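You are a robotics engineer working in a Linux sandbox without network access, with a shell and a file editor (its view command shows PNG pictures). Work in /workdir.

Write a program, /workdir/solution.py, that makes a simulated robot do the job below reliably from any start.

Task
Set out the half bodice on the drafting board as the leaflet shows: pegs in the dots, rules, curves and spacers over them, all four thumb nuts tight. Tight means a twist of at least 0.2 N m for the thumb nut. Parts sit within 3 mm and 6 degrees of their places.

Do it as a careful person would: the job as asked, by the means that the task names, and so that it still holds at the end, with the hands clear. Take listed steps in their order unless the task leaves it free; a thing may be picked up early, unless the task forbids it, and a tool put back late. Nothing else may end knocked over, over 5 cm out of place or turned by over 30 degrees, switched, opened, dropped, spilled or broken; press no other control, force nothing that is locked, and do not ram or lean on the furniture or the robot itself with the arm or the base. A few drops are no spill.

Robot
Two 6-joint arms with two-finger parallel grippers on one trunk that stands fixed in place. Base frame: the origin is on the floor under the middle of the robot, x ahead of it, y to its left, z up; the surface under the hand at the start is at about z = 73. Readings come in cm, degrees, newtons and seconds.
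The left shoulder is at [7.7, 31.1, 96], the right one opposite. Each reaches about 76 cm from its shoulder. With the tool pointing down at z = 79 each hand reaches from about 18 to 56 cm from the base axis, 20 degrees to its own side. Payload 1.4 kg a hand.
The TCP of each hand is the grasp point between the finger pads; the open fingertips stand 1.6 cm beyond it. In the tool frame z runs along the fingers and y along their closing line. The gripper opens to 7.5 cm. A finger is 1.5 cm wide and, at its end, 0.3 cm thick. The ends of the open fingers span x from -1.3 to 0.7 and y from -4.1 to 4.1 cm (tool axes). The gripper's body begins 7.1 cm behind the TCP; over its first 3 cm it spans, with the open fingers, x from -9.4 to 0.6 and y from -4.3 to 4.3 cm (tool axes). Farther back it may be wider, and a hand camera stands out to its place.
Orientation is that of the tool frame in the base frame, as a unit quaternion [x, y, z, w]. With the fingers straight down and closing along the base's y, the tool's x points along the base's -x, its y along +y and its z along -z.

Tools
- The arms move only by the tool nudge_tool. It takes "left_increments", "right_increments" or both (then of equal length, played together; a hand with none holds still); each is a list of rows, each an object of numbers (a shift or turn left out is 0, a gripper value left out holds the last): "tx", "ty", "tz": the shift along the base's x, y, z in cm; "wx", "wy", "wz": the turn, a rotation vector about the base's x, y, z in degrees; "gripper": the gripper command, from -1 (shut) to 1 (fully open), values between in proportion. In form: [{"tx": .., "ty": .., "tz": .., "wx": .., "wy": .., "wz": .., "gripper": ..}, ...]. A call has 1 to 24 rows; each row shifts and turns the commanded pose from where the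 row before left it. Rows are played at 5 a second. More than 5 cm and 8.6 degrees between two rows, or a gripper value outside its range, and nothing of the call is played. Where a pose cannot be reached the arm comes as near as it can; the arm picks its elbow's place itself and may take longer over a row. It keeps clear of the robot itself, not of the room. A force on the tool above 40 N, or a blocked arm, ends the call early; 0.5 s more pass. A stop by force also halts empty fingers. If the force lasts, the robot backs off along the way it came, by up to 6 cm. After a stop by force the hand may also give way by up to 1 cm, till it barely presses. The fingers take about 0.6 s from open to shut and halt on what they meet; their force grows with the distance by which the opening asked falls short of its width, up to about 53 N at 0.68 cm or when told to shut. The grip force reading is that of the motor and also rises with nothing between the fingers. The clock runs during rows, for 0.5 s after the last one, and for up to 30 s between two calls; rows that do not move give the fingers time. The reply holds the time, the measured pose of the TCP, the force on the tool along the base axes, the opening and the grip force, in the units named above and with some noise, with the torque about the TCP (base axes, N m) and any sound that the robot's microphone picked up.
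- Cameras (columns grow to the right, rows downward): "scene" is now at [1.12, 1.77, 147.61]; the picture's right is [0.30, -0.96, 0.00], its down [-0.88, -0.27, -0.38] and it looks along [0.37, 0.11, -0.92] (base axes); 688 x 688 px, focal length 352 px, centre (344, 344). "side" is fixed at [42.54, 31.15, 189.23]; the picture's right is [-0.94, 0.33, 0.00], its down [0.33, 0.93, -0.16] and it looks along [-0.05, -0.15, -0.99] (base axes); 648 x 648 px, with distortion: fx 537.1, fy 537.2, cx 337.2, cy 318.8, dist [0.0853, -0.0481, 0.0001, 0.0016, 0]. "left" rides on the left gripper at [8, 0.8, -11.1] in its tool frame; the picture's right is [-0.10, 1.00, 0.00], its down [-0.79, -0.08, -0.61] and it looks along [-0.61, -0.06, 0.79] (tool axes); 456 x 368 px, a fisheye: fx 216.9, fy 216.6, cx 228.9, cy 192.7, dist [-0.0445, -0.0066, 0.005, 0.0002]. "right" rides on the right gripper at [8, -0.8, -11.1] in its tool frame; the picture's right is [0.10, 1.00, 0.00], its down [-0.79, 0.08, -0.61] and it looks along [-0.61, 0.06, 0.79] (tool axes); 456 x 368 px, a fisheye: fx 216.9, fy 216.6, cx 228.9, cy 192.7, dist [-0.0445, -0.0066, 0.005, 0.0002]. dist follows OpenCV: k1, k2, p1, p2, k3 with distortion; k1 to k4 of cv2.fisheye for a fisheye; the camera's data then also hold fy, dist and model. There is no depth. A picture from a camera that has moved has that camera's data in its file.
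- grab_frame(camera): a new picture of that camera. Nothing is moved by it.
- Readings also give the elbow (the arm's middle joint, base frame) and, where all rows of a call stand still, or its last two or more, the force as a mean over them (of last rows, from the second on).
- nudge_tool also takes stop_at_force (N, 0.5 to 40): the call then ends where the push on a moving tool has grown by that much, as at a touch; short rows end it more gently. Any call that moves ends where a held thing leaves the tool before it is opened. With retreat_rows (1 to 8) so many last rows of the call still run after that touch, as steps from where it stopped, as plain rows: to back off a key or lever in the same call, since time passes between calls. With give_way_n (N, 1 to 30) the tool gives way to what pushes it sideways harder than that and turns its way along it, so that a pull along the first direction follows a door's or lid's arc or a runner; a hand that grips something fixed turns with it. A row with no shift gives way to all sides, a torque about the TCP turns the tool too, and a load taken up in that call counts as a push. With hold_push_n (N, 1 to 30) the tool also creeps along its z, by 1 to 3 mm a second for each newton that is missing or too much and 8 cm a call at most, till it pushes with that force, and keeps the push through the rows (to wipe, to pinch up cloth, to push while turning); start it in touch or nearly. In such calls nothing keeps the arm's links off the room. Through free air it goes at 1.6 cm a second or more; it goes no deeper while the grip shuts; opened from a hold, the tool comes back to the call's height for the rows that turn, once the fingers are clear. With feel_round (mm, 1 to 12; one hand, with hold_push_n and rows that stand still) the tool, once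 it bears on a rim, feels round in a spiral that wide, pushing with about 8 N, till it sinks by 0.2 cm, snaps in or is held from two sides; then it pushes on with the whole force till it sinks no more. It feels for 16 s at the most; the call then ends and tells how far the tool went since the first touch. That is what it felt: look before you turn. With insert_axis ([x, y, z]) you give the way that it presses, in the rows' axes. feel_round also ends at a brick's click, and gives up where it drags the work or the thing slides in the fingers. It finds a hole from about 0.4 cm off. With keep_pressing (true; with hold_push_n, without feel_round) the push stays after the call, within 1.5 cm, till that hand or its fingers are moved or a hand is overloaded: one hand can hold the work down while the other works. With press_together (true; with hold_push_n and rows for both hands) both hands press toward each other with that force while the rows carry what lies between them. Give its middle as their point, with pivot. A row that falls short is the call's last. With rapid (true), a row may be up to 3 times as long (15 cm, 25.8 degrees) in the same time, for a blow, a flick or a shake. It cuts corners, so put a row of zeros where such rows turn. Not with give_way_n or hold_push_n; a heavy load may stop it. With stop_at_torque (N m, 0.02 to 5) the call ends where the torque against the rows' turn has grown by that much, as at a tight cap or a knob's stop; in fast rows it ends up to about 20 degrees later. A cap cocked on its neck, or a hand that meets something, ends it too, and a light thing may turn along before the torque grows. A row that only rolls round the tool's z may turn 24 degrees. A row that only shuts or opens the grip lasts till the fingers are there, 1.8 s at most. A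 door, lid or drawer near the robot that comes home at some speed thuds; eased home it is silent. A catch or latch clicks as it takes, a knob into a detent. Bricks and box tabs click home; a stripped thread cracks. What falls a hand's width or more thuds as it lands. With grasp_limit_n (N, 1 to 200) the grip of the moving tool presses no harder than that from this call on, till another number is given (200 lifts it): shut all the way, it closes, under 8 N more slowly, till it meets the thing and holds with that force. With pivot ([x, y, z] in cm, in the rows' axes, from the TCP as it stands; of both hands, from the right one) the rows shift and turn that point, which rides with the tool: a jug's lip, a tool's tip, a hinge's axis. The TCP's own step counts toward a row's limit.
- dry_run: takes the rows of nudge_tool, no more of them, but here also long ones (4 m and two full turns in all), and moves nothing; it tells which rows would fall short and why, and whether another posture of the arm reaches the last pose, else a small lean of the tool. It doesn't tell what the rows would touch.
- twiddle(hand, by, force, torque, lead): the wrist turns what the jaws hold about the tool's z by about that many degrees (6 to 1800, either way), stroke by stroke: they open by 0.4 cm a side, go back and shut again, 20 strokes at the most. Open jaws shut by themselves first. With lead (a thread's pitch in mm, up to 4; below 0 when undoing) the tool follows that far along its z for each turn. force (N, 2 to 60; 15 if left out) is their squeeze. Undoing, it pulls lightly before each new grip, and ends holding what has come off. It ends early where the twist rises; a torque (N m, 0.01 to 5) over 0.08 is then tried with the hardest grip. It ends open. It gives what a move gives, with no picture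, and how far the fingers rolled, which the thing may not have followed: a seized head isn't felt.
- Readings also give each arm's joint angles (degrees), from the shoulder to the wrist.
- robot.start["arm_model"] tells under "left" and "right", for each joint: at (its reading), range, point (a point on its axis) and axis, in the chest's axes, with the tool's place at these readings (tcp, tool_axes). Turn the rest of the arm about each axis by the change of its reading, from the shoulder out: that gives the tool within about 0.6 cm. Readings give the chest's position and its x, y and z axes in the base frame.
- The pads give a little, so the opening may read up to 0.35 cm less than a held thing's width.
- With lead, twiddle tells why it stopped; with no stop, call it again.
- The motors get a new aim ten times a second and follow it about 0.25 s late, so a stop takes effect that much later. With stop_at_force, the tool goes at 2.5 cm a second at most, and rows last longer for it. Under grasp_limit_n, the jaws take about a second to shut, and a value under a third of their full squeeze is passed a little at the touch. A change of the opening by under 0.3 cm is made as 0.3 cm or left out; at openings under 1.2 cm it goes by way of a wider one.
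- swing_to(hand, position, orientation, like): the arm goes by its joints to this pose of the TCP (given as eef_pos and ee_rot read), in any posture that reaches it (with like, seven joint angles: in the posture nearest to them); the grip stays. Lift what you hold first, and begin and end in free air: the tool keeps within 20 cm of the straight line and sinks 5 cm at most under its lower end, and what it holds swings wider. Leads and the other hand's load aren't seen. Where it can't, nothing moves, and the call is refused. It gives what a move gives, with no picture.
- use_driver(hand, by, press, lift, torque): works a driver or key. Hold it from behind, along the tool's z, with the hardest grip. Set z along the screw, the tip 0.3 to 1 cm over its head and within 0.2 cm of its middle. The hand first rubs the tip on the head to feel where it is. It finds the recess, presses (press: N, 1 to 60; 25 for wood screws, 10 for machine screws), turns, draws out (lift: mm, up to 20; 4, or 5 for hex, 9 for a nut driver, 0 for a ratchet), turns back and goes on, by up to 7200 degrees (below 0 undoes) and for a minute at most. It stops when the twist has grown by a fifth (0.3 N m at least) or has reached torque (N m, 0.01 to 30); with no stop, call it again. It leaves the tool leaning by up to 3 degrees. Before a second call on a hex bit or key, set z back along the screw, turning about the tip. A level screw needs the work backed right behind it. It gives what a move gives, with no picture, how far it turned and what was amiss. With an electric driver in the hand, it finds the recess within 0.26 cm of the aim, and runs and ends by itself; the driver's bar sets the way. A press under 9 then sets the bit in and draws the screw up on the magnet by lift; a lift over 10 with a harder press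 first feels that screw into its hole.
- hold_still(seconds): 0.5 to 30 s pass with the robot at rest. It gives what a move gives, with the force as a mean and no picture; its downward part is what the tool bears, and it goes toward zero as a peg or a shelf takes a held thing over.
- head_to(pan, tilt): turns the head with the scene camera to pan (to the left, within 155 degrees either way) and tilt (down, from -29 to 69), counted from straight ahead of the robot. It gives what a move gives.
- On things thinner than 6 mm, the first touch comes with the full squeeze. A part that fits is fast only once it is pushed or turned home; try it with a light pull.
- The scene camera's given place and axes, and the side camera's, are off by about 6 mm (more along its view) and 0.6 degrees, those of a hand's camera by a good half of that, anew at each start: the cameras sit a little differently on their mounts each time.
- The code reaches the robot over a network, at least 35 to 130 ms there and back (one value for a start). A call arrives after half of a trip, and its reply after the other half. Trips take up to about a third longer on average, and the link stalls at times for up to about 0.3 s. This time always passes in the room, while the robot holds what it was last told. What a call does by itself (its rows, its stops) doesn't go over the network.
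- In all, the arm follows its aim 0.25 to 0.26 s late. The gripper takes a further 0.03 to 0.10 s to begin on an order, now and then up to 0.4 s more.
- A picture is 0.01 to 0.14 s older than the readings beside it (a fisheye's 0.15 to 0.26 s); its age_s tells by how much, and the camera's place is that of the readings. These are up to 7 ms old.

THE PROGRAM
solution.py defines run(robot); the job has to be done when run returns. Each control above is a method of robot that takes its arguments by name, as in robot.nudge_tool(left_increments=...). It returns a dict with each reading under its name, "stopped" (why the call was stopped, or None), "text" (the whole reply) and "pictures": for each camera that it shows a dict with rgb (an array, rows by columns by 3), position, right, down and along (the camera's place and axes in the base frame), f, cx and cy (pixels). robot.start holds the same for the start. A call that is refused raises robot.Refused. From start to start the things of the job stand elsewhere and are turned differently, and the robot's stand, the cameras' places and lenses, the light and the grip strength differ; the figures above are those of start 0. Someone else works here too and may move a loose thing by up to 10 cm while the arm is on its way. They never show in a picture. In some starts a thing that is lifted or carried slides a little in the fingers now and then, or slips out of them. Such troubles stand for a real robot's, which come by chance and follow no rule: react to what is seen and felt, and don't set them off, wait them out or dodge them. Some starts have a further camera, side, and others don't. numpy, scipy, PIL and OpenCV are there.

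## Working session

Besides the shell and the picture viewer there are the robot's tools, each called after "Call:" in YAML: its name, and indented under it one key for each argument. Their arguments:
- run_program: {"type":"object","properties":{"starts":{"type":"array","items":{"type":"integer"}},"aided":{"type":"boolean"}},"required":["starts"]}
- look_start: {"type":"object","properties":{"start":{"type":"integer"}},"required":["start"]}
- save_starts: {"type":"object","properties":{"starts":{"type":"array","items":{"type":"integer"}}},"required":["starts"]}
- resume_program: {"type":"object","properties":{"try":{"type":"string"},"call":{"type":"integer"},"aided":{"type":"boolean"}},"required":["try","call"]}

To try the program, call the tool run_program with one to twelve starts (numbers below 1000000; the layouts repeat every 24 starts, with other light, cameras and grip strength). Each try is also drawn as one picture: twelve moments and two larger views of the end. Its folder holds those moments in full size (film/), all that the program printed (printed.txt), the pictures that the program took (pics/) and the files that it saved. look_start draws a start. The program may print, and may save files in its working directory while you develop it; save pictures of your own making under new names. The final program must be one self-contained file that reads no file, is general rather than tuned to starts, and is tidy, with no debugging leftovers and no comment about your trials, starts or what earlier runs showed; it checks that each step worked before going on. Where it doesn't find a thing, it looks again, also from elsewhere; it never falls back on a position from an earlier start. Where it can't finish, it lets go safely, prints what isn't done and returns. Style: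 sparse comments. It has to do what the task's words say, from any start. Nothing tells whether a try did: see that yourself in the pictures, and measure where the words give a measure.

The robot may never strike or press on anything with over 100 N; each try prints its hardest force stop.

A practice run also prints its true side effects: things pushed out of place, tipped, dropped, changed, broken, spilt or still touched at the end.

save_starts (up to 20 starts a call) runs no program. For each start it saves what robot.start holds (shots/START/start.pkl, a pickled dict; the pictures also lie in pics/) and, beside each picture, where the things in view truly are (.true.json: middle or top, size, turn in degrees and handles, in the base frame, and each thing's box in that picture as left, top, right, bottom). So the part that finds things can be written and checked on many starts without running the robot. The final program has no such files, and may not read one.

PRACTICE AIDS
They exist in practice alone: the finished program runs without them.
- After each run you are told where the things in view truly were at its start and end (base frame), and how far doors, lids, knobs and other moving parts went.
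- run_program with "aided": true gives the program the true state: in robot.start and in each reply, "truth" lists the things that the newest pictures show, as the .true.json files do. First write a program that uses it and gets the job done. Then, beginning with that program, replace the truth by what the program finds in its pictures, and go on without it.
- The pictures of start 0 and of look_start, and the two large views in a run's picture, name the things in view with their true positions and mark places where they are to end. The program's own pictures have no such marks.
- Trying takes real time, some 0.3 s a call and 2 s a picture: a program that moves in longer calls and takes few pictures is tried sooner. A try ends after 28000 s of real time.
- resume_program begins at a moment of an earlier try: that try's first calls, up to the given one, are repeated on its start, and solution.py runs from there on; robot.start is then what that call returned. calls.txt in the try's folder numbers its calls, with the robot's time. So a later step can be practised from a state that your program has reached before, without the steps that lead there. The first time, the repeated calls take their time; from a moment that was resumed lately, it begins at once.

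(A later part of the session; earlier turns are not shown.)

```bash
cd /workdir && cat src/h_stock.py src/j_job.py
```

```text
# ---------------------------------------------------------------- finding the loose things

def find_pegs(picture, centre, radius):
    """Likely poses of upright pegs round centre, the best first."""
    side = unit(np.cross(UP, picture.place[:3, 3] - centre))
    shaft = np.outer(np.linspace(1.9, 4.3, 7), UP)
    ends = np.outer((0.2, 0.7, 5.0, 5.4), UP)
    X = np.vstack([shaft - 0.15 * side, shaft + 0.15 * side, shaft - 0.75 * side, shaft + 0.75 * side, ends])
    weights = np.r_[[1 / 14] * 14, [-1 / 18] * 18]
    steps = np.arange(-radius, radius, 0.15)
    places = centre + vec(steps[:, None], steps, 0)
    gold = np.minimum(picture.colour(GOLD, True) / 0.2, 1) * picture.open
    score = (picture.sample(gold, picture.pixel(places[:, :, None] + X)) @ weights).astype(np.float32)
    score = cv2.GaussianBlur(score, (0, 0), 1)
    return [shift(places[p]) for p in summits(score, 17, 0.35)]


def find_spacers(picture, known, radius):
    """The same for a spacer: it shows by its rims, since its top may gleam like the table."""
    eye, steps = apply(inv(known), picture.place[:3, 3]), np.arange(-radius, radius, 0.08)
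    offsets, level = vec(steps[:, None], steps, 0), np.log(picture.rgb.max(2) + 20)

    def rises(X, D):
        n = picture.edge_axes(known, X, D)[2]
        uv = picture.pixel(apply(known, X) + offsets[:, :, None])
        rise = picture.sample(level, uv + 1.3 * n) - picture.sample(level, uv - 1.3 * n)
        return np.clip(rise / 0.3, -1, 1) * picture.sample(picture.open, uv)

    rims = [rises(*SPACER.silhouette(eye)), np.abs(rises(*SPACER.hole_rims()))]
    if len(SPACER.wall_top(eye)[0]):
        rims.append(-rises(*SPACER.wall_top(eye)))
    score = np.concatenate(rims, 2).mean(2).astype(np.float32)
    return [shift(known[:3, 3] + offsets[p]) for p in summits(score, 21, 0.25)]


def right_way_round(picture, shape, T):
    """Turn a rule end for end if its middle hole shows at the other place."""
    if shape.lopsided:
        spots = apply(T, np.array([1, -1])[:, None, None] * (shape.holes[1] + ring(0, 0.2, 6)[0]) + UP * THICK)
        beside = spots + 0.8 * (T @ flat(0, 0, 0, shape.headings[0]))[:3, 1] * np.array([1, -1] * 3)[:, None]
        level = picture.sample(picture.grey, picture.pixel(spots)) / (picture.sample(picture.grey, picture.pixel(beside)) + 1)
        here, there = level.mean(1)
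        if picture.shows(spots).all() and there < min(here - 0.1, 0.85):
            return T @ flat(0, 0, 0, np.pi)
    return T


def find_lying(picture, shape, area, z):
    return (find_discs if shape.round else find_slabs)(picture, shape, area, z)


def apart(A, B):
    return norm(A[:2, 3] - B[:2, 3])


class Stock(Table):
    def __init__(self, robot):
        super().__init__(robot)
        self.things = [Thing(name, shape) for name, (shape, _) in PARTS.items()]
        for name, shape, count in (("peg", PEG, 5), ("nut", NUT, 4), ("spacer", SPACER, 3)):
            self.things += [Thing(name, shape) for _ in range(count)]
        self.letdowns = []

    def loose(self, shape):
        return [thing for thing in self.things if thing.shape is shape and thing.place is None]

    def doubts(self, shape, T):
        """How often such a thing was looked for at T in vain."""
        return sum(sought is shape and apart(T, spot) < 1.5 for sought, spot in self.letdowns)

    def on_board(self, T):
        return (np.abs((inv(self.board) @ T)[:2, 3]) < BOARD[2, :2]).all()

    def spot_lying(self, picture, shape, area):
        """Poses of such things on the table or on the board, the likeliest first."""
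        everything = picture.open.copy()
        hide_prism(picture, apply(self.board, BOARD), TOP - 0.5, TOP)
        found = find_lying(picture, shape, area, TABLE)
        picture.open = everything - picture.open
        found += [(score, T) for score, T in find_lying(picture, shape, area, TOP) if self.on_board(T)
                  and norm(apply(self.board, list(PINS.values()))[:, :2] - T[:2, 3], axis=1).min() > 1.2]
        picture.open = everything
        found = [(score - 0.25 * self.doubts(shape, T), T) for score, T in found if score > (0.15 if shape.round else 0.45)]
        return [T for score, T in sorted(found, key=lambda item: -item[0]) if score > -0.3]

    def locate(self, picture, things, area):
        shape = things[0].shape
        for thing, T in zip(things, self.spot_lying(picture, shape, area)):
            T = picture.fit_part(shape, T, T, (1e-4, 1e-4, 0.03, 0.3, 0.3, 1e-3), (2, 1.5))[0]
            thing.pose = right_way_round(picture, shape, T)
            hide_thing(picture, shape, T, -0.1)

    def take_stock(self):
        """Find all that is not yet in its place, with the head camera."""
        picture = self.scene()
        self.follow_board(picture)
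        hide_prism(picture, apply(self.leaflet, LEAFLET), TABLE, LEAFLET_TOP)
        self.hide_known(picture, only_placed=True)
        for shape in [shape for shape, _ in PARTS.values()] + [PEG, NUT, SPACER]:
            if shape is PEG:
                self.spot_rack(picture)
            elif self.loose(shape):
                for thing in self.loose(shape):
                    thing.pose = None
                self.locate(picture, self.loose(shape), WORK_AREA)
        note("stock", [(t.name, None if t.pose is None else t.pose[:3, 3]) for t in self.things if t.place is None])  #D

    def spot_rack(self, picture):
        rack = find_rack(picture)
        if rack is None:
            return
        if self.rack is not None and rack[:3, 0] @ self.rack[:3, 0] < 0:
            rack = rack @ flat(0, 0, 0, np.pi)
        for k, peg in enumerate(thing for thing in self.things if thing.shape is PEG):
            if not peg.lifted:
                peg.pose = shift(apply(rack, (4.0 * k - 8, 0, PEG_IN_RACK - TABLE)))
        self.rack = rack
        hide_prism(picture, apply(rack, RACK * (1, 0.8, 1)), TABLE + 1, RACK_TOP + (1.5 if self.loose(PEG) else 0))

    def nudge_rack(self, step, measured):
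        self.rack = step @ self.rack
        for peg in self.loose(PEG):
            if peg is not measured and not peg.lifted:
                peg.pose = step @ peg.pose

    def hunt(self, shape):
        """Go over the table with the hand cameras for a thing that the head camera does not show."""
        lost = [thing for thing in self.loose(shape) if thing.pose is None][:1]
        for arm in self.arms if lost else ():
            for heading, reach in grid((-35, -5, 25, 55), (30, 46)):
                T = from_polar(arm, (reach, arm.side * rad(heading), 91, 0, rad(5), 0))
                if np.isinf(pose_costs(arm, self.relief(), T, 7.5)):
                    continue
                self.travel(arm, T, 7.5)
                arm.hold()
                picture = arm.look()
                hide_prism(picture, apply(self.leaflet, LEAFLET), TABLE, TABLE + 18)
                self.hide_known(picture)
                if shape is PEG:
                    self.spot_rack(picture)
                else:
                    self.locate(picture, lost, [(c - 16, c + 16) for c in T[:2, 3]])
                if lost[0].pose is not None:
                    return

    def sight(self, arm, thing, search):
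        """Measure a loose thing with the hand camera. Someone may have moved it, a rule even along itself."""
        picture, shape, known = arm.look(), thing.shape, thing.pose
        self.hide_known(picture, only_placed=True)
        x, y, z = known[:3, 3]
        guesses = []
        if not shape.round:
            yaws = yaw_of(known) + rad(np.arange(-30, 31, 3))
            guesses = [T for _, T in find_slabs(picture, shape, ((x - 11, x + 11), (y - 11, y + 11)), z, yaws)[:3]]
        elif search and shape is PEG:
            guesses = find_pegs(picture, known[:3, 3], 3)
        elif search and shape is SPACER:
            guesses = find_spacers(picture, known, 3)[:3]
        elif search:
            guesses = [T for _, T in find_discs(picture, shape, ((x - 4, x + 4), (y - 4, y + 4)), z)[:3]]
        others = [other.pose for other in self.loose(shape) if other.pose is not None]
        doubt = (rad(0.2), rad(0.2), 1e-4 if shape.round else 0.04, 0.4, 0.4, 0.03)
        floor, fits = z + (1.5 if shape is PEG else -0.1), []
        for guess in sorted(guesses, key=lambda T: apart(T, known))[:3] + [known]:
            if all(apart(guess, other) >= apart(guess, known) for other in others):
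                T, share, count = picture.fit_part(shape, guess, guess @ lift(shape.height), doubt, (6, 4, 2.5, 1.5), floor)
                note("sight", picture, thing, T, share, count, "moved", (T[:2, 3] - known[:2, 3]) * 10, deg(wrap(yaw_of(T) - yaw_of(known))))  #D
                if share > (0.3 if shape is PEG else 0.36 if shape is SPACER else 0.55) and count >= 7:
                    fits.append((count * (2 - 1 / share) + 4 * (apart(T, known) < 0.7), T))
                    if shape.round:
                        break
        if not fits:
            self.letdowns.append((shape, known))
            raise Trouble(f"the {thing.name} is not where it was")
        thing.pose = right_way_round(picture, shape, levelled(max(fits, key=lambda fit: fit[0])[1], z))
        if shape is PEG and search and not thing.lifted:
            self.nudge_rack(shift((thing.pose - known)[:3, 3]), thing)
# ---------------------------------------------------------------- the job

class Job(Hands):
    def choose(self, place):
        """The thing that is easiest to bring to a place, and the first leg of its way."""
        options = [(plan(self.arms, self.relief(thing), self.board, thing, self.board @ place.pose), thing)
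                   for thing in self.loose(place.shape) if thing.pose is not None]
        options = [(leg, thing) for leg, thing in options if leg is not None]
        return min(options, key=lambda o: o[0].cost + 6 * self.doubts(place.shape, o[1].pose), default=(None, None))

    def bring(self, place):
        """Take one leg toward filling a place. Gives the arm that filled it, if one did."""
        leg, thing = self.choose(place)
        if leg is None:
            self.hunt(place.shape)
            leg, thing = self.choose(place)
        if leg is None:
            raise Trouble(f"nothing for {place.name} is in sight and in reach")
        arm = leg.arm
        note("PLAN", place.name, arm.hand, leg.kind, leg.cost, "tilt", deg(lean_of(leg.grip @ pose(about(1, np.pi)))), deg(arm.solve(leg.start @ leg.grip)).round(), deg(arm.solve(leg.end @ leg.grip)).round())  #D
        start = self.approach(leg, thing)
        if start is None:
            return None
        if leg.kind == "drag":
            return self.drag(leg, thing, start)
        self.take(leg, thing, start)
        if leg.kind == "relay":
            return self.lay_down(arm, leg.end)
        self.seat(leg, thing, place)
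        thing.place, thing.pose, arm.load = place, self.board @ place.pose, None
        return arm

    def confirm(self, arm, thing):
        """Let go, and look whether the thing lies in its place."""
        shape = thing.shape
        self.let_go(arm, shape.width + 0.8)
        for _ in range(2):
            arm.hold()
            picture = arm.look()
            fingers = picture.open.copy()
            self.hide_known(picture)
            board = self.see_board(picture)
            goal = (self.board if board is None else board) @ thing.place.pose
            picture.open = fingers
            doubt = (rad(1), rad(1), 1e-4 if shape.round else rad(1), 0.2, 0.2, 0.2)
            T, share, count = picture.fit_part(shape, goal, goal, doubt, (4, 2.5, 1.5), TOP)
            note("confirm", picture, thing, T, share, count, board is not None, (inv(goal) @ T)[:3, 3] * 10, deg(rotvec((inv(goal) @ T)[:3, :3])))  #D
            truth_note(thing.name)  #D
            if share > 0.3 or thing.tight:
                return
            arm.line(lift(4) @ arm.tool)
        thing.place = None
        raise Trouble(f"the {thing.name} does not lie in its place")

    def set_out(self, place):
        """Fill one place. After any trouble the hands are freed and the table is looked over anew."""
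        upset = False
        for _ in range(16):
            checkpoint(self)  #D
            try:
                if upset:
                    self.clear_hands()
                    self.take_stock()
                    upset = False
                arm = None if any(thing.place is place for thing in self.things) else self.bring(place)
                for thing in self.things:
                    if thing.place is place:
                        return self.confirm(self.run_down(thing) if place.shape is NUT else arm, thing)
            except (Trouble, self.robot.Refused) as trouble:
                note("TROUBLE", trouble)  #D
                print(f"Trying again for {place.name}: {trouble}.")
                upset = True
        raise Trouble(f"{place.name} could not be set")

    def withdraw(self):
        for _ in range(3):
            try:
                self.clear_hands()
                return self.park_all()
            except (Trouble, self.robot.Refused) as trouble:
                print(f"Trying again to withdraw: {trouble}.")


def run(robot):
    job, to_do = Job(robot), list(STEPS)
    try:
        job.survey()
        job.take_stock()
        while to_do:
            job.set_out(to_do[0])
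            to_do.pop(0)
        print("The half bodice is set out and its nuts are tight.")
    except Exception as trouble:
        print(f"Gave up: {trouble}. Not done: {', '.join(place.name for place in to_do)}.")
    job.withdraw()
```

```bash
cd /workdir && cat src/i_hands.py
```

```text
# ---------------------------------------------------------------- taking and putting

PAD = np.array([[0.0, 0.0, 1.2]])
SLIDES = [(0, 0), (0.4, 0), (-0.4, 0), (0.8, 0), (-0.8, 0), (0, 3), (0, -3), (0, 6), (0, -6)]
PECKS = vec((0, 0, 1, -1, 0, 0, 2, -2), (0, 0, 0, 0, 0.8, -0.8, 0, 0), 0) * 0.12


def gripped(grip, start, tool):
    """A part's pose in the tool's frame once the jaws have squared it up between them."""
    off = shift(-PAD[0]) @ inv(start @ grip) @ tool @ shift(PAD[0])
    kept = pose(about(1, rotvec(off[:3, :3])[1]), off[:3, 3] * (1, 0, 1))
    return inv(grip @ shift(PAD[0]) @ kept @ shift(-PAD[0]))


def turned_like(shape, T, model):
    """T, turned as near to model as the part's symmetry allows."""
    if shape.round:
        return flat(*T[:3, 3], yaw_of(model))
    turned = T @ turns(shape)
    return turned[np.abs(wrap(yaw_of(turned) - yaw_of(model))).argmin()]


def holding(arm, shape):
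    return abs(arm.opening - shape.width + 0.12) < 0.35


class Hands(Stock):
    def approach(self, leg, thing):
        """Bring the fingertips just over a thing, by sight. Gives its pose; None if it lies otherwise than planned."""
        arm, shape = leg.arm, thing.shape
        opening = 0 if leg.kind == "drag" else gape(shape)
        tips = lowest_corner(leg.grip, opening)
        self.travel(arm, lift(max(CARRY - leg.start[2, 3] - tips, shape.height - tips + 2.5)) @ leg.start @ leg.grip, opening)
        arm.hold()
        self.sight(arm, thing, True)
        for attempt in range(5):
            start = turned_like(shape, thing.pose, leg.start)
            if (apart(start, leg.start) > 1.5 or abs(wrap(yaw_of(start) - yaw_of(leg.start))) > rad(10)
                    or slack(arm.solve(start @ leg.grip)) < -2):
                self.rise(arm)
                return None
            T = lift(shape.height - tips + 0.8) @ start @ leg.grip
            if attempt == 4 or attempt and norm((apply(T, PAD) - apply(arm.tool, PAD))[:, :2]) < 0.25:
                return start
            if attempt:
                arm.line(lift(2) @ T, rest=0)
            arm.line(T, rest=3)
            self.sight(arm, thing, False)

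    @staticmethod
    def come_down(arm, T):
        """Land at T from above; the joints' friction is taken up better each time."""
        for attempt in range(3):
            if attempt:
                arm.line(lift(1.8) @ T, rest=0)
            arm.line(T, speed=1.3, rest=3)
            note("land", (apply(arm.tool, PAD) - apply(T, PAD))[0] * 10)  #D
            if norm((apply(arm.tool, PAD) - apply(T, PAD))[0, :2]) < 0.25:
                return

    def take(self, leg, thing, start):
        """Grip a thing, with the fingertips down on what it stands on, and lift it."""
        arm, shape = leg.arm, thing.shape
        T = start @ leg.grip
        ground = lowest_corner(T, gape(shape))
        grounded = shape is not PEG or not thing.lifted
        self.come_down(arm, arm.raised(T, 0.45 * grounded, PAD))
        over = arm.touch(ground) if grounded else 0
        if over > 0.6:
            raise Trouble(f"the fingers came down on something beside the {thing.name}")
        arm.hold(5, opening=0)
        note("grip", thing.name, "over", over, "off", (apply(arm.tool, PAD) - apply(T, PAD))[0] * 10, "width", arm.opening)  #D
        if not holding(arm, shape):
            raise Trouble(f"the fingers did not close on the {thing.name}")
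        settled = lift(grounded * (ground - lowest_corner(arm.tool, arm.opening))) @ arm.tool
        arm.gripped = gripped(leg.grip, start, settled)
        arm.load, arm.origin = (thing, arm.gripped), settled @ arm.gripped
        thing.lifted = True
        if shape is PEG:
            arm.line(lift(2.2) @ arm.tool, speed=0.7, rest=0, free=False)
        self.rise(arm)

    def drag(self, leg, thing, start):
        arm, way = leg.arm, (leg.end - leg.start)[:3, 3]
        T = start @ leg.grip
        self.come_down(arm, arm.raised(T, 0.45, PAD))
        over = arm.touch(lowest_corner(T, 0))
        note("drag", over, way, (arm.tool - T)[:3, 3] * 10)  #D
        arm.line(shift(way - 0.8 * UP) @ arm.tool, speed=0.6, rest=1, free=False)
        note("dragged", (arm.tool - T)[:3, 3] - way, arm.reply[arm.hand + "_ft_force"])  #D
        thing.pose = shift(way) @ start
        self.rise(arm)
        arm.hold()
        self.sight(arm, thing, True)

    def rise(self, arm):
        T = arm.tool
        lowest = apply(T, PAD)[0, 2] - 0.5 if arm.load is None else (T @ arm.load[1])[2, 3]
        if lowest < CARRY - 0.5:
            arm.line(lift(CARRY - lowest) @ T, rest=0)

    def let_go(self, arm, opening):
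        arm.hold(4, opening=opening)
        arm.load = None
        self.rise(arm)

    @staticmethod
    def see_peg(arm, picture):
        """A peg is loose in the rack, so its tip may hang to one side. Close over its hole the tip cannot be told from it."""
        T, ahead = arm.tool @ arm.load[1], about(2, yaw_of(arm.tool))[:, 0]
        if T[2, 3] > TOP + 1.8:
            slide = np.clip(picture.peg_tip(T, ahead), -1, 1)
            T = pose(rot(np.cross(ahead, UP) * slide / PEG_LENGTH) @ T[:3, :3], T[:3, 3] + slide * ahead)
            note("held", picture, arm.load[0], T, 1.0, 0, "slide", slide * 10, "lean", deg(ahead @ T[:3, 2]))  #D
            truth_note("peg")  #D
            arm.load = arm.load[0], inv(arm.tool) @ T

    @staticmethod
    def see_load(arm, picture):
        """Measure how the load sits in the fingers; it may have slid or tipped between the pads."""
        thing, tool = arm.load[0], arm.tool
        shape = thing.shape
        frame = pose(about(2, yaw_of(tool)), apply(tool, PAD)[0])
        doubt = (rad(0.4), rad(1.2), 1e-4 if shape.round else rad(0.7), 0.2, 0.1, 0.04)
        fits = []
        for slide, tip in SLIDES:
            start = frame @ pose(about(1, rad(tip)), (slide, 0, 0)) @ inv(frame) @ tool @ arm.gripped
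            T, share, count = picture.fit_part(shape, start, frame, doubt, (3, 2, 1.5))
            fits.append(((0.75 if shape.round else 0.9) * count - 3 if fits else count, share, T))
            if fits[0][1] > 0.92:
                break
        best = max(fits, key=lambda fit: fit[0])
        _, share, T = best
        note("held", picture, thing, T, share, best[0], [k for k, f in enumerate(fits) if f is best], "moved", (inv(frame) @ T @ inv(tool @ arm.gripped) @ frame)[:3, 3] * 10, deg(rotvec((inv(frame) @ T @ inv(tool @ arm.gripped) @ frame)[:3, :3])))  #D
        if share > (0.36 if shape is SPACER else 0.45):
            arm.load = thing, inv(tool) @ T
            if best is not fits[0]:
                arm.gripped = arm.load[1]

    def check_load(self, arm):
        thing = arm.load[0]
        if not holding(arm, thing.shape):
            raise Trouble(f"the {thing.name} slipped out of the fingers")
        picture = arm.look()
        (self.see_peg if thing.shape is PEG else self.see_load)(arm, picture)
        return picture

    def inspect(self, arm, board):
        """From one picture: how the load sits in the fingers, and where the board is. board is where it was last seen."""
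        thing, picture = arm.load[0], self.check_load(arm)
        hide_thing(picture, thing.shape, arm.tool @ arm.load[1])
        self.hide_known(picture, thing)
        seen = self.see_board(picture)
        note("board", picture, None, seen, *picture.quality[:2], "moved", None if seen is None else apply(seen @ inv(self.board), arm.tool[:3, 3]) * 10 - arm.tool[:3, 3] * 10)  #D
        if seen is None and picture.shows(apply(self.board, LINES[0])).sum() > 80:
            raise Trouble("the board is not where it was")
        return board if seen is None else seen

    def carry_over(self, arm, T):
        self.travel(arm, lift(max(CARRY - T[2, 3], 3)) @ T @ inv(arm.load[1]))
        arm.hold()

    def lay_down(self, arm, end):
        thing = arm.load[0]
        self.carry_over(arm, end)
        self.check_load(arm)
        arm.line(lift(2.0 if thing.shape is PEG else 1.0) @ end @ inv(arm.load[1]))
        self.push_down(arm, end)
        thing.pose = levelled(arm.tool @ arm.load[1], end[2, 3])
        self.let_go(arm, gape(thing.shape))

    def line_up(self, arm, board, entry, mouths):
        """Bring the load's holes right over the mouths, by sight. Gives the board's pose as last seen."""
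        shape = arm.load[0].shape
        gap = 0.5 + 0.022 * norm(mouths[-1] - mouths[0])
        for attempt in range(7):
            points, targets = apply(arm.load[1], shape.holes), apply(board, mouths)
            step, _, miss = arm.wrist_step(points, targets)
            over = (apply(arm.tool, points) - targets)[:, 2].min()
            note("aim", "step", deg(step), "miss", miss * 10, "over", over)  #D
            if not 0.5 * gap < over < gap + 0.7 or np.abs(step).max() > rad(1.5):
                hover = arm.raised(board @ entry @ inv(arm.load[1]), gap, points)
                if over < gap + 1.5:
                    arm.line(lift(2) @ hover, rest=0)
                arm.line(hover, rest=3)
            elif miss < 0.07 or attempt == 6:
                break
            else:
                arm.trim(points, targets, 0.04)
            board = self.inspect(arm, board)
        return board

    def seat(self, leg, thing, place):
        """Bring the held thing's holes onto the pins, or a peg's tip into its hole."""
        arm, shape = leg.arm, thing.shape
        end = inv(self.board) @ leg.end
        order = norm((apply(end, shape.holes)[:, None] - place.mouths)[..., :2], axis=2).argmin(1)
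        mouths = place.mouths[order] - 0.05 * UP
        span = mouths[-1] - mouths[0]
        entry = pose(rot(np.cross(span, UP) * span[2] / (span @ span + 1e-9)) @ end[:3, :3])
        entry[:3, 3] = (mouths - apply(entry, shape.holes))[[0, -1]].mean(0)
        self.carry_over(arm, leg.end)
        board = self.inspect(arm, self.board)
        for peck in PECKS @ about(2, yaw_of(leg.end @ leg.grip) - yaw_of(board)).T:
            board = self.line_up(arm, board, shift(peck) @ entry, mouths + peck)
            points, targets = apply(arm.load[1], shape.holes), apply(board, mouths)
            z = targets[:, 2].mean()
            depth = z - arm.dip(points.mean(0), z - 0.55)
            shallowest = (targets - apply(arm.tool, points))[:, 2].min()
            note("dip", depth, shallowest, arm.arc_misses(arm.q, points, targets).ravel() * 10, arm.reply[arm.hand + "_ft_force"])  #D
            if shape is NUT and depth > 0.07 and self.catch_thread(arm, board @ end, z):
                return board @ end
            if shape is not NUT and depth > 0.25 and self.push_home(arm, board @ end, z, shape.holes[place.studs[order]]):
                return board @ end
            arm.look(); note("MISSED", thing.name); truth_note(thing.name)  #D
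            height = apply(arm.tool, points)[:, 2].mean()
            if z - height < 0.55:
                higher = inv(arm.tool) @ lift(0.7 * np.clip(shallowest - 0.08, -0.4, 0.4)) @ arm.tool
                arm.gripped, arm.load = higher @ arm.gripped, (thing, higher @ arm.load[1])
            arm.line(lift(z + 3 - height) @ arm.tool, rest=2)
            board = self.inspect(arm, board)
        raise Trouble(f"the {thing.name} does not go on")

    def push_down(self, arm, goal):
        """Lower the load to goal in short steps. Gives how far over it the load stops."""
        held = arm.load[1]
        left = (arm.tool @ held)[2, 3] - goal[2, 3]
        for _ in range(8):
            arm.line(lift(max(left - 1.1, -0.5)) @ goal @ inv(held), speed=0.6, rest=1, free=False)
            before, left = left, (arm.tool @ held)[2, 3] - goal[2, 3]
            note("down", left, (inv(goal) @ arm.tool @ held)[:2, 3] * 10, deg(rotvec((inv(goal) @ arm.tool @ held)[:3, :3])), arm.reply[arm.hand + "_ft_force"])  #D
            if left > before - 0.15 or left < 0.05:
                break
        return left

    def push_home(self, arm, goal, z, on_studs):
        """Push the load down from the mouths at height z. A hole may catch on a stud's ledge and has to be rocked off it."""
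        left, held = self.push_down(arm, goal), arm.load[1]
        if arm.load[0].shape is PEG:
            return left < 0.6
        for force in (4, 6, 7) if len(on_studs) and goal[2, 3] + left < z - 0.55 else ():
            arm.look(); truth_note(arm.load[0].name)  #D
            for point in apply(held, on_studs):
                arm.rock(point, force)
            note("rocked", force, (arm.tool @ held)[2, 3] - goal[2, 3], (inv(goal) @ arm.tool @ held)[:2, 3] * 10)  #D
            if apart(arm.tool @ held, goal) > 0.9:
                return False
            left = self.push_down(arm, goal)
            if left < 0.2:
                break
        return left < 0.3 and apart(arm.tool @ held, goal) < 0.5

    def catch_thread(self, arm, seat, stud_top):
        """Turn the held nut with a light push. True if it has sunk onto its stud."""
        held = arm.load[1]
        yaws = turning_room(arm, self.relief(arm.load[0]), seat, inv(held))
        height = stud_top - seat[2, 3]
        wind(arm, seat, inv(held), yaws[-1] if len(yaws) else nut_yaw(arm, seat) - 0.5, (height - 0.5, height - 0.8), free=False)
        sunk = stud_top - (arm.tool @ held)[2, 3]
        note("thread", sunk, (inv(seat) @ arm.tool @ held)[:2, 3] * 10, arm.reply[arm.hand + "_ft_force"], arm.reply[arm.hand + "_moment"])  #D
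        return sunk > 0.35 and apart(arm.tool @ held, seat) < 0.5

    def run_down(self, thing):
        """Screw a nut down, stroke by stroke, and tighten it."""
        relief, seat, (G, own) = self.relief(thing), thing.pose, grips(NUT)
        options = [(arm, grip, turning_room(arm, relief, seat, grip), cost + 0.7 * arm.parked)
                   for arm in self.arms for grip, cost in zip(G, own)]
        arm, grip, yaws, _ = min(options, key=lambda option: option[3] + 80 / (len(option[2]) + 0.01))
        if len(yaws) < 5:
            raise Trouble("there is no room to turn the nut")
        yaws = yaws[thing.spared:max(len(yaws) - thing.spared, thing.spared + 4)]
        note("strokes", arm.hand, deg(lean_of(grip @ pose(about(1, np.pi)))), deg(yaws[0] - yaws[-1]), deg(arm.solve(round_nut(seat, yaws[[0, -1]], grip))).round().tolist())  #D
        if apart(arm.tool @ inv(grip), seat) > 0.5 or abs(arm.tool[2, 2] - grip[2, 2]) > 0.01 or not holding(arm, NUT):
            self.clear_hands()
            self.travel(arm, round_nut(seat, yaws[0], grip, 4.5), gape(NUT))
            arm.line(round_nut(seat, yaws[0], grip))
        snug, begun = False, thing.turned
        while thing.turned < begun + rad(3000):
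            if not wind(arm, seat, grip, yaws[0], rapid=True, free=thing.turned < rad(500), regrip=gape(NUT)):
                thing.spared += 2
                raise Trouble("the hand could not swing round the nut")
            note("back", (arm.tool @ inv(grip))[:3, 3] - seat[:3, 3], arm.opening)  #D
            if not holding(arm, NUT):
                thing.place = None
                raise Trouble("the nut is not on its stud")
            if snug and tighten(arm, seat, grip):
                thing.tight = True
                return arm
            brisk = thing.turned + yaws[0] - yaws[-1] < rad(1850)
            snug = not wind(arm, seat, grip, yaws[-1], rapid=brisk, rest=0, free=False, stop_at_torque=0.25)
            thing.turned += yaws[0] - nut_yaw(arm, seat)
            note("cw", deg(thing.turned), (arm.tool @ inv(grip))[:3, 3] - seat[:3, 3], arm.opening, arm.reply[arm.hand + "_ft_force"], arm.reply[arm.hand + "_moment"])  #D
        raise Trouble("the nut does not get tight")

    def set_aside(self, arm):
        """Lay the load on the bare board, or else back where it came from."""
        thing, held = arm.load
        self.rise(arm)
        self.follow_board(self.scene())
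        relief = self.relief(thing)
        costs, ends = grip_costs(arm, relief, thing.shape, resting_places(self.board, relief, thing.shape), inv(held)[None], gape(thing.shape))
        self.lay_down(arm, ends[costs.argmin(), 0] if np.isfinite(costs).any() else arm.origin)

    def clear_hands(self):
        for arm in self.arms:
            if arm.load is not None and holding(arm, arm.load[0].shape):
                self.set_aside(arm)
            elif not arm.parked:
                self.let_go(arm, arm.opening + 1 if arm.opening > 0.4 else 0)


def nut_yaw(arm, seat):
    x, y = seat[:2, 3] - arm.foot[:2]
    return np.arctan2(y, x) + wrap(yaw_of(arm.tool) + np.pi - np.arctan2(y, x))


def wind(arm, seat, grip, yaw, heights=(NUT_HOLD, NUT_HOLD), rapid=False, rest=1, **options):
    """Swing the hand round a stud."""
    start = nut_yaw(arm, seat)
    n = int(abs(deg(yaw - start)) / (14 if rapid else 7.5)) + 2
    t = (np.arange(1, n + 1) / n + eased(n)) / 2 if rapid else np.linspace(0.04, 1, n)
    path = round_nut(seat, start + t * (yaw - start), grip, np.interp(t, (0, 1), heights))
    return arm.follow(arm.solve(path), rest, rapid=rapid, **options)


def tighten(arm, seat, grip):
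    """Turn on in small steps till the wrist feels twice the twist that is asked for, on top of its own friction."""
    start, twists = nut_yaw(arm, seat), []
    for step in rad(np.arange(2, 30, 2)):
        arm.follow([arm.solve(round_nut(seat, start - step, grip))], free=False)
        twists.append(arm.reply[arm.hand + "_moment"][2])
        if min(twists[-2:]) > 0.5 and len(twists) > 1:
            break
    note("tighten", twists)  #D
    return max(twists) > 0.42
```

```bash
cd /workdir && cat src/f_table.py
```

```text
# ---------------------------------------------------------------- what stands where

WORK_AREA = ((14, 82), (-55, 84))
LEAFLET = box(6.0, 22.0) + (5.2, 0, 0)
LEAFLET_TOP = TABLE + 36
CARRY = TOP + 6.0


class Thing:
    def __init__(self, name, shape, pose=None):
        self.name, self.shape, self.pose = name, shape, pose
        self.lifted, self.place = False, None
        self.turned, self.spared, self.tight = 0.0, 0, False


class Relief:
    """Heights of everything on the table, also widened by some margins."""
    STEP, CORNER, MARGINS = 0.2, np.array([-30.0, -90.0]), (0.2, 0.4, 0.6, 1.2)

    def __init__(self, solids):
        z = np.full((650, 1000), TABLE, np.float32)
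        for outline, top in sorted(solids, key=lambda solid: solid[1]):
            cells = np.rint(((outline[:, :2] - self.CORNER) / self.STEP - 0.5)[:, ::-1] * 16).astype(np.int32)
            cv2.fillPoly(z, [cells], float(top), shift=4)
        sizes = [2 * round(m / self.STEP) - 1 for m in self.MARGINS]
        self.maps = [cv2.dilate(z, cv2.getStructuringElement(cv2.MORPH_ELLIPSE, (s, s))) for s in sizes]

    def depth(self, X, level):
        """How deep the deepest of each set of points lies in something."""
        cell = ((X[..., :2] - self.CORNER) / self.STEP).astype(int)
        return (self.maps[level][cell[..., 0].clip(0, 649), cell[..., 1].clip(0, 999)] - X[..., 2]).max(-1)

    def crowding(self, T, opening):
        """What it costs to have the hand at each of the poses T; infinite where it would touch something."""
        tips, roots = apply(T, finger_points(opening, FINGER[:5])), apply(T, finger_points(opening, FINGER[5:]))
        body = apply(T, BODY)
        hit = (self.depth(tips, 0) > 0.25) | (self.depth(roots, 2) > -0.2) | (self.depth(body, 2) > -0.5)
        tight = 4.0 * (self.depth(tips, 1) > 0.25) + 1.5 * (self.depth(tips, 2) > 0.25)
        tight += 2.0 * (self.depth(roots, 3) > -0.5) + 2.0 * (self.depth(body, 3) > -1.5)
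        room = off_plate(np.concatenate([roots, body], -2))
        return np.where(hit | (room < 0.3), np.inf, tight + 4 * np.maximum(1.8 - room, 0) ** 2)


def hide_thing(picture, shape, T, margin=0.3):
    X = apply(T, shape.core)
    sizes = 1.2 * picture.f[0] * (shape.width / 2 + margin) / norm(X - picture.place[:3, 3], axis=1)
    for uv, size in zip(np.rint(picture.pixel(X)).astype(int), sizes):
        cv2.circle(picture.open, uv.tolist(), int(size) + 2, 0, -1)


def hide_prism(picture, outline, low, high):
    X = resample(outline, 2.0)[0] * (1, 1, 0)
    picture.hide_hull(np.vstack([X + low * UP, X + high * UP]), 1)


def band(X, D, inside, outside):
    """Points just inside an outline, which count for it, and just outside, which count against it."""
    out = np.cross(D, UP)
    return np.vstack([X - inside * out, X + outside * out]), np.repeat([1, -1], len(X)) / len(X)


def find_slabs(picture, shape, area, z, yaws=None):
    """Scores and poses of where such a rule or curve may lie at height z, the best first."""
    X, weights = band(shape.outline, shape.ways, 0.45, 0.7)
    layers = [(np.minimum(picture.patches(shape.hue, picture.span(5, z)) / 0.6, 1) - 0.5, X, weights)]
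    if yaws is None:
        yaws = rad(np.arange(0, 180 if shape.reversible or shape.lopsided else 360, 3))
    return [(score, levelled(T, z)) for score, T in picture.search(layers, z + 0.7 * THICK, area, yaws) if score > 0.3]


def find_discs(picture, shape, area, z):
    """The same for a nut or a spacer, which has to stand out from the ground on nearly all sides."""
    step, radius = 0.15, shape.width / 2
    xs, ys = (np.arange(lo - 3, hi + 3, step) for lo, hi in area)
    uv = picture.pixel(vec(xs[:, None], ys, z + 0.6 * shape.height))
    if shape is SPACER:
        image = -np.log(picture.rgb.max(2) + 10) - 0.5 * np.ptp(picture.rgb, axis=2) / (picture.grey + 15)
    else:
        image = picture.patches(GOLD, picture.span(5, z))
    view, seen = cv2.GaussianBlur(picture.sample(image, uv), (0, 0), 1.3), picture.sample(picture.open, uv) > 0
    steps = []
    for way in ring(0, 1, 16)[0][:, :2]:
        inner, outer = (-np.rint(way * r / step).astype(int) for r in (0.62 * radius, radius + 0.75))
        steps.append((np.roll(view, inner, (0, 1)) - np.roll(view, outer, (0, 1))) * np.roll(seen, inner, (0, 1)))
    score = cv2.GaussianBlur(np.sort(np.minimum(steps, 0.7), 0)[2:8].mean(0), (0, 0), 1)[20:-20, 20:-20]
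    return [(score[i, j], shift((xs[i + 20], ys[j + 20], z))) for i, j in summits(score, 21, 0.15)]


def find_leaflet(picture, board):
    y = np.arange(-25, 25.1, 0.5)
    weights = np.where(np.abs(y) < 21.3, 1.0, -1.0) / len(y)
    layers = [(picture.contrast(), np.vstack([vec(0.5, y, 0), vec(-0.7, y, 0)]), np.r_[weights, -weights])]
    return picture.search(layers, TABLE, ((board[0, 3] + 19, 78), (-20, 50)), rad(np.arange(-24, 25, 1.5)))[0][1]


def find_rack(picture):
    X, weights = band(*resample(RACK, 0.4), 0.6, 1.3)
    layers = [(np.minimum(picture.colour(WOOD, True) / 0.13, 1) - 0.5, X, weights)]
    score, T = picture.search(layers, RACK_TOP - 0.6, WORK_AREA, rad(np.arange(0, 180, 2)))[0]
    return levelled(T, TABLE) if score > 0.35 else None


def polar(arm, T):
    """A tool pose as reach, heading, height, yaw from that heading, tilt and roll."""
    x, y, z = T[:3, 3] - arm.foot * (1, 1, 0)
    heading = np.arctan2(y, x)
    yaw, pitch, roll = Rotation.from_matrix(T[:3, :3] @ about(1, np.pi)).as_euler("ZYX")
    return np.array([np.hypot(x, y), heading, z, wrap(yaw - heading), -pitch, roll])


def from_polar(arm, c):
    r, heading, z, yaw, tilt, roll = np.moveaxis(np.asarray(c, float), -1, 0)
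    R = about(2, heading + yaw) @ about(1, -tilt) @ about(0, roll) @ about(1, np.pi)
    return pose(R, vec(r * np.cos(heading), r * np.sin(heading), z) + arm.foot * (1, 1, 0))


class Table:
    """The robot's knowledge of the table, and its ways of moving and looking over it."""

    def __init__(self, robot):
        self.robot = robot
        self.arms = [Arm(robot, "left"), Arm(robot, "right")]
        self.board = self.leaflet = self.rack = None
        self.scene_error = np.eye(4)
        self.things = []

    def relief(self, without=None):
        solids = []
        if self.board is not None:
            solids += [(apply(self.board, BOARD), TOP), (apply(self.leaflet, LEAFLET), LEAFLET_TOP)]
            solids += [(apply(self.board, PEG.outline + STUDS[s]), TOP + STUD_HEIGHT[s]) for s in STUDS]
        if self.rack is not None:
            solids.append((apply(self.rack, RACK), RACK_TOP))
        for thing in self.things:
            if thing is not without and thing.pose is not None:
                X = apply(thing.pose, thing.shape.outline + thing.shape.height * UP)
                solids.append((X, X[:, 2].max()))
        return Relief(solids)

    def travel(self, arm, T, opening=None):
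        """Swing round the arm's foot to T, drawing in or rising where something is in the way."""
        for other in self.arms:
            if other is not arm and not other.parked and not arm.parked is None:
                self.park(other)
        arm.parked = False
        a, b = polar(arm, arm.tool), polar(arm, T)
        relief = self.relief(arm.load and arm.load[0])
        fingers = finger_points(max(arm.opening, opening or 0), FINGER[::2])
        carried = fingers[:1] if arm.load is None else apply(arm.load[1], arm.load[0].shape.outline[::3])
        t = np.linspace(0, 1, 41)[:, None]
        hump = np.minimum(1, 4 * np.minimum(t, 1 - t))
        options = []
        for inward, upward in ((0, 0), (0, 3), (4, 1), (-4, 1), (8, 2), (0, 8), (-8, 4), (14, 4), (8, 10), (20, 8)):
            s = t if inward == upward == 0 else np.clip(1.3 * t - 0.15, 0, 1)
            path = from_polar(arm, a + s * (b - a) + np.sin(hump * np.pi / 2) * (-inward, 0, upward, 0, 0, 0))
            hand, load = apply(path, np.vstack([fingers, BODY])), apply(path, carried)
            faults = np.maximum(-slack(arm.solve(path, 1)), 0) + np.maximum(relief.depth(hand, 3) + 1.0, 0)
            faults += np.maximum(relief.depth(load, 3) + 1.0, 0)
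            faults += np.maximum(1.2 - np.minimum(off_plate(hand), off_plate(load, PLATE_Z[0] - 1.3)), 0)
            options.append((faults[2:-2].sum() + 0.01 * len(options), path))
            if options[-1][0] < 0.2:
                break
        q = arm.solve(min(options, key=lambda option: option[0])[1])
        strides = np.abs(deg(np.diff(q, axis=0))) / (4.5, 4.5, 6, 6, 6, 7)
        s = np.r_[0, np.cumsum(strides.max(1) + 1e-6)]
        at = s[-1] * eased(int(1.4 * s[-1]) + 3)
        if not arm.follow(np.stack([np.interp(at, s, joint) for joint in q.T], 1), opening=opening):
            raise Trouble(f"the {arm.hand} arm was stopped on its way: {arm.reply['stopped']}")

    def park(self, arm):
        arm.parked = None
        self.travel(arm, from_polar(arm, (29, arm.side * rad(85), 97, 0, 0, 0)))
        arm.parked = True

    def park_all(self):
        for arm in self.arms:
            if not arm.parked:
                self.park(arm)

    def scene(self):
        self.park_all()
        picture = Picture(self.robot.grab_frame(camera="scene")["pictures"]["scene"])
        picture.place = picture.place @ self.scene_error
        u, v = picture.pixel(grid(range(22, 58), range(-35, 65), [TABLE])).astype(int).clip(0, len(picture.grey) - 1).T
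        picture.balance(picture.rgb[v, u])
        hide_prism(picture, box(PLATE_X, PLATE_Y), *PLATE_Z)
        return picture

    def hide_known(self, picture, without=None, only_placed=False):
        for thing in self.things:
            if thing is not without and thing.pose is not None and (thing.place is not None or not only_placed):
                hide_thing(picture, thing.shape, thing.pose)

    def see_board(self, picture, wide=False):
        """The board's pose as this hand picture shows it; None if it is not made out."""
        camera = picture.place
        frame = shift(camera[:3, 3] + 14 * camera[:3, 2])
        doubt, reaches = np.r_[[rad(0.3)] * 3, 0.4, 0.4, 0.15], (7, 4, 2, 1.5)
        if wide:
            picture.aim_at_board(self.board)
            doubt, reaches = np.r_[[rad(4)] * 3, 2, 2, 2], (10, 8, 6, 4, 2, 1.5)
        T, share, count = picture.fit_board(self.board, frame, doubt, reaches)
        T, picture.place = camera @ inv(picture.place) @ T, camera
        picture.quality = share, count  #D
        enough = count > 90 and share > 0.6 if wide else count > 6 and share > 0.5
        return T if enough else None

    def board_in_view(self, arm, T):
        """How much of the board's drawing the hand camera sees from each of the tool poses T."""
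        X = apply(inv(T @ arm.mount) @ self.board, LINES[0][::4])
        uv = Picture(self.robot.start["pictures"][arm.hand]).project(X)
        return ((norm(uv - (228, 140), axis=-1) < 170) & (np.abs(uv[..., 1] - 110) < 100) & (norm(X, axis=-1) < 38)).mean(1)

    def viewpoints(self, arm, count):
        """Poses, as unlike as can be, from which the hand camera sees much of the board."""
        n, rng = 6000, np.random.default_rng(0)
        T = from_polar(arm, rng.uniform((22, -1.1, 84, -1.8, -0.25, 0), (60, 1.3, 91, 1.8, 0.65, 0), (n, 6)))
        q, seen, hand = arm.solve(T, 1), self.board_in_view(arm, T), apply(T, BODY)
        free = (slack(q) > 4) & (self.relief().depth(hand + (4, 0, 0), 3) < -6) & (hand[..., 0].min(1) > PLATE_X + 1)
        good = np.flatnonzero(free & (seen >= min(0.5, np.sort(seen[free])[-60])))
        chosen = [good[np.argmax(seen[good] + 0.02 * T[good, 2, 3] - 0.2 * np.abs(q[good, 5]))]]
        spread = q[good] * (1, 2, 1, 2, 2, 1)
        while len(chosen) < count:
            gaps = norm(spread[:, None] - q[chosen] * (1, 2, 1, 2, 2, 1), axis=2).min(1)
            chosen.append(good[gaps.argmax()])
        return T[chosen]

    def touching_poses(self, arm):
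        """Two poses with the fingertips on the bare board and much of its drawing in view."""
        x, y, yaw = grid(np.arange(-16, 20, 3), np.arange(-9, 13, 3), rad(np.arange(0, 360, 20))).T
        T = self.board @ flat(x, y, 0, yaw) @ hand_over(rad(10))
        costs = pose_costs(arm, self.relief(), T, 4.0) - 8 * self.board_in_view(arm, T)
        first = T[costs.argmin()]
        return first, T[(costs + 10 * (norm((T - first)[:, :3, 3], axis=1) < 5)).argmin()]

    def view_board(self, arm, touching=False):
        view = arm.look()
        seen = self.see_board(view, wide=True)
        if seen is None:
            return []
        view.board, view.touching = inv(view.place) @ seen, touching
        view.tips = [(side, view.fingertip(arm.tool, view.opening, side)) for side in (-1, 1) if not touching]
        return [view]

    def calibrate(self, arm, board_doubt):
        views, agree = [], 0
        for k, T in enumerate(self.viewpoints(arm, 18)):
            self.travel(arm, T, opening=(7.5, 2.5)[k % 2])
            arm.hold()
            views += self.view_board(arm)
            if views:
                board, agree = arm.calibrate(views, self.board, board_doubt)
            if agree >= 10:
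                break
        if agree < 6:
            raise Trouble(f"the {arm.hand} hand's camera does not make out the board")
        given, self.board = self.board, board
        for T in self.touching_poses(arm):
            self.travel(arm, lift(6) @ T, opening=2.5)
            arm.line(lift(0.4) @ T)
            touching = abs(arm.touch(TOP)) < 0.55
            views += self.view_board(arm, touching)
            note("touch", touching, lowest_corner(arm.tool, arm.opening) - TOP, lowest_corner(inv(arm.mount @ views[-1].board), arm.opening), views[-1].quality)  #D
            arm.line(lift(6) @ T, rest=0)
        self.board = arm.calibrate(views, given, board_doubt)[0]
        note("calibrated", [lowest_corner(inv(arm.mount @ v.board), v.opening).round(3) for v in views if v.touching], deg(arm.errors[:6]), arm.errors[17:])  #D

    def move_board(self, board):
        self.board = levelled(board, TOP)
        for thing in self.things:
            if thing.place is not None:
                thing.pose = self.board @ thing.place.pose

    def follow_board(self, picture):
        """Check in a head picture whether the board has been pushed. True if so."""
        everything = picture.open.copy()
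        self.hide_known(picture, only_placed=True)
        doubt = (1e-4, 1e-4, 0.03, 0.5, 0.5, 1e-3)
        fits = [picture.fit_board(self.board, self.board, doubt, (4, 3, 2, 1.5))]
        picture.open = everything
        if fits[0][1] < 0.6:
            guess = picture.find_board(yaw_of(self.board) + rad(np.arange(-40, 41, 2)))
            fits += [picture.fit_board(start, start, doubt, (4, 3, 2, 1.5)) for start in (guess, self.board)]
            fits = fits[1:2] if fits[1][2] > 1.3 * fits[2][2] + 10 else fits[:0]
        note("follow", [f[1:] for f in fits], [norm(apply(f[0], BOARD) - apply(self.board, BOARD), axis=1).max() for f in fits])  #D
        moved = bool(fits) and norm(apply(fits[0][0], BOARD) - apply(self.board, BOARD), axis=1).max() > 0.7
        if moved:
            self.move_board(fits[0][0])
        return moved

    def survey(self):
        """Find the board and the leaflet, calibrate both arms and the head camera on the board."""
        picture = self.scene()
        self.board = picture.find_board(rad(np.arange(0, 360, 2)))
        self.leaflet = find_leaflet(picture, self.board)
        doubt = (1e-4, 1e-4, 0.03, 0.5, 0.5, 1e-3)
        self.board = levelled(picture.fit_board(self.board, self.board, doubt, (4, 3, 2, 1.5))[0], TOP)
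        self.calibrate(self.arms[0], 1.0)
        self.calibrate(self.arms[1], 0.02)
        doubt = np.r_[[rad(0.6)] * 3, 0.6, 0.6, 0.9]
        seen = picture.fit_board(self.board, picture.place, doubt, (8, 6, 4, 2, 1.5))[0]
        self.scene_error = inv(picture.place) @ self.board @ inv(seen) @ picture.place
        picture.place = picture.place @ self.scene_error
        self.leaflet = find_leaflet(picture, self.board)
```

```bash
cd /workdir && ls runs | tail -15; ls runs/034_start48; cat devnote.py main.py mk.sh; cat dev.py | head -80
```

```text
033_start45
033_start46
033_start47
034_start48
034_start49
034_start50
034_start51
034_start52
034_start53
034_start55
034_start56
034_start57
034_start59
034_start60
034_start67
calls.txt
cks.pkl
film
film.png
notes.pkl
notes.txt
pics
printed.txt
solution.py
import pickle,time,traceback,base64,zlib
np.set_printoptions(precision=2,suppress=True,linewidth=220)
W0=time.time();TRUTHS={};NOTES=[];GRABS=[];OUT=open('notes.txt','w');CLOCK={'calls':0,'pics':0,'t':0,'truth':{}}
def note(tag,*a):
    a=list(a)
    if a and isinstance(a[0],Picture):
        p,thing,T=a[:3];NOTES.append((tag,p.number,p.place,cv2.imencode('.png',p.open)[1],thing and thing.name,None if T is None else T.copy()))
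        a=['#%d'%p.number,thing.name if thing else '']+a[3:]
    print('c%d t%d w%d'%(CLOCK['calls'],CLOCK['t'],time.time()-W0),tag,*[('%.2f'%x if isinstance(x,(float,np.floating)) else x) for x in a],file=OUT,flush=True)
def truth_note(name):
    note('TRUTH',name,[(t['centre'],t['yaw'],t['tilt']) for t in CLOCK.get('last',[]) if name in t['name']])
class Spy:
    def __init__(s,r): s.r=r;s.start=r.start;s.Refused=r.Refused
    def __getattr__(s,n):
        f=getattr(s.r,n)
        def g(**k):
            r=f(**k);CLOCK['calls']+=1;CLOCK['t']=r.get('time_s',CLOCK['t'])
            if n=='grab_frame':
                CLOCK['pics']=CLOCK['calls'];GRABS.append(CLOCK['calls'])
                t=r.get('truth');CLOCK['last']=(t['things'] if isinstance(t,dict) else t) or [];TRUTHS[CLOCK['calls']]=CLOCK['last']

            if r.get('stopped'):note('STOP',r['stopped'])
            for line in r.get('text','').split('\n'):
                if 'sound' in line.lower() or 'heard' in line.lower(): note('SOUND',line)
            if n=='twiddle': note('TW',[l for l in r['text'].split('\n') if not l.startswith(('left_','right_','chest','head'))])
            return r
        return g
_init=Picture.__init__
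def _new(s,d): _init(s,d);s.number=CLOCK.get('pics',0)
Picture.__init__=_new
SHAPES={**{n:s for n,(s,_) in PARTS.items()},'peg':PEG,'nut':NUT,'spacer':SPACER}
CKS={}
def checkpoint(job):
    import copy
    def arm(a):
        d={k:v for k,v in a.__dict__.items() if k not in('robot','reply','load','send')}
        d['load']=a.load and (job.things.index(a.load[0]),a.load[1]);return d
    CKS[CLOCK['calls']]=copy.deepcopy(dict(arms=[arm(a) for a in job.arms],things=[{k:(v if k!='place' or v is None else STEPS.index(v)) for k,v in t.__dict__.items() if k!='shape'} for t in job.things],
        job={k:(v if k!='letdowns' else [([n for n in SHAPES if SHAPES[n] is a][0],b) for a,b in v]) for k,v in job.__dict__.items() if k not in('robot','arms','things')}))
    note('CHECKPOINT')
def restore(cls,robot,blob):
    calls,d=pickle.loads(zlib.decompress(base64.b64decode(blob)));CLOCK['calls']=calls
    job=cls.__new__(cls);job.__dict__.update(d['job']);job.letdowns=[(SHAPES[a],b) for a,b in job.letdowns];job.robot=robot;job.things=[];job.arms=[]
    for t in d['things']:
        x=Thing(t['name'],SHAPES[t['name']]);x.__dict__.update(t);x.place=None if x.place is None else STEPS[x.place];job.things.append(x)
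    for a in d['arms']:
        x=Arm.__new__(Arm);x.astray=False;x.__dict__.update(a);x.robot=robot;x.reply=robot.start
        x.load=a['load'] and (job.things[a['load'][0]],a['load'][1]);job.arms.append(x)
    return job
def keep(job):
    checkpoint(job);pickle.dump(CKS,open('cks.pkl','wb'));pickle.dump((GRABS,NOTES,TRUTHS),open('notes.pkl','wb'))
WALL=11000;TROUBLES=12
class Enough(Exception): pass
_ck=checkpoint;_note=note;NT=[0]
def note(tag,*a):
    _note(tag,*a);NT[0]+=tag=='TROUBLE'
def checkpoint(job):
    _ck(job)
    if not NT[1:] and (time.time()-W0>WALL or NT[0]>=TROUBLES): NT.append(1);raise Enough()
def run(robot):
    robot=Spy(robot)
    j=restore(Job,robot,BLOB) if 'BLOB' in globals() else Job(robot)
    try:
        if j.board is None: j.survey();checkpoint(j)
        if not any(t.lifted for t in j.things): j.take_stock()
        for place in STEPS[sum(t.place is not None and (t.shape is not NUT or t.tight) for t in j.things):]: j.set_out(place)
        j.withdraw();j.scene();note('DONE')
    except Exception: note('EXC',traceback.format_exc())
    import resource;note('cpu',time.process_time(),'MB',resource.getrusage(0).ru_maxrss/1024)
    NT.append(1);keep(j)
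#!/bin/sh
cat src/*.py "$@" > solution.py
import pickle,json,glob,time,types,os,sys
exec(''.join(open(f).read() for f in sorted(glob.glob('/workdir/src/*.py'))))
np.set_printoptions(precision=2,suppress=True,linewidth=200)
def loadpic(f):
    d=json.load(open(f[:-4]+'.json'));d['rgb']=cv2.imread(f)[...,::-1];return d
def truth(st):
    T={}
    for f in glob.glob(f'/workdir/shots/{st%24}/pics/*.true.json'):
        for t in json.load(open(f))['things']:T[t['name'],tuple(t['centre'])]=t
    return list(T.values())
def startof(st): return pickle.load(open(f'/workdir/shots/{st}/start.pkl','rb'))
def save(n,a): cv2.imwrite(n,np.clip(a,0,255).astype(np.uint8)[...,::-1])
def tile(ims,cols):
    H=max(a.shape[0] for a in ims);W=max(a.shape[1] for a in ims)
    ims=[cv2.copyMakeBorder(a,0,H-a.shape[0],0,W-a.shape[1],0) for a in ims]
    while len(ims)%cols: ims.append(np.zeros_like(ims[0]))
    return np.vstack([np.hstack(ims[i:i+cols]) for i in range(0,len(ims),cols)])
def canvas(p,k=2): return cv2.resize(p.rgb,None,fx=k,fy=k,interpolation=cv2.INTER_CUBIC)
def dots(im,uv,k=2,col=(255,0,0),r=1):
    for u in np.reshape(uv,(-1,2)): cv2.circle(im,tuple(int(round(x)) for x in (u+.5)*k-.5),r,col,-1)
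def label(im,s): cv2.putText(im,s,(4,16),0,.55,(255,255,0),2);return im
def ortho(p,x0,x1,y0,y1,z,res,T=np.eye(4)):
    uv=p.pixel(apply(T,vec(np.arange(x1,x0,-res)[:,None],np.arange(y1,y0,-res),z))).astype(np.float32)
    return cv2.remap(p.rgb,uv,None,cv2.INTER_CUBIC)
def arms_of(run,c=None):
    C=pickle.load(open(f'/workdir/runs/{run}/cks.pkl','rb'));ck=C[c] if c else list(C.values())[-1];out={}
    for a in ck['arms']:
        x=Arm.__new__(Arm);x.__dict__.update(a);out[x.hand]=x
    return out,ck
def handpic(f,arms):
    a=arms['left' if 'left' in f else 'right'];p=Picture(loadpic(f))
    q=unchain(inv(shift(a.foot))@p.place@inv(a.given_mount));p.tool=a.true(q);p.place=p.tool@a.mount;return p
def picfiles(run): return sorted(glob.glob(f'/workdir/runs/{run}/pics/*.png'),key=lambda f:int(os.path.basename(f).split('_')[0]))
```

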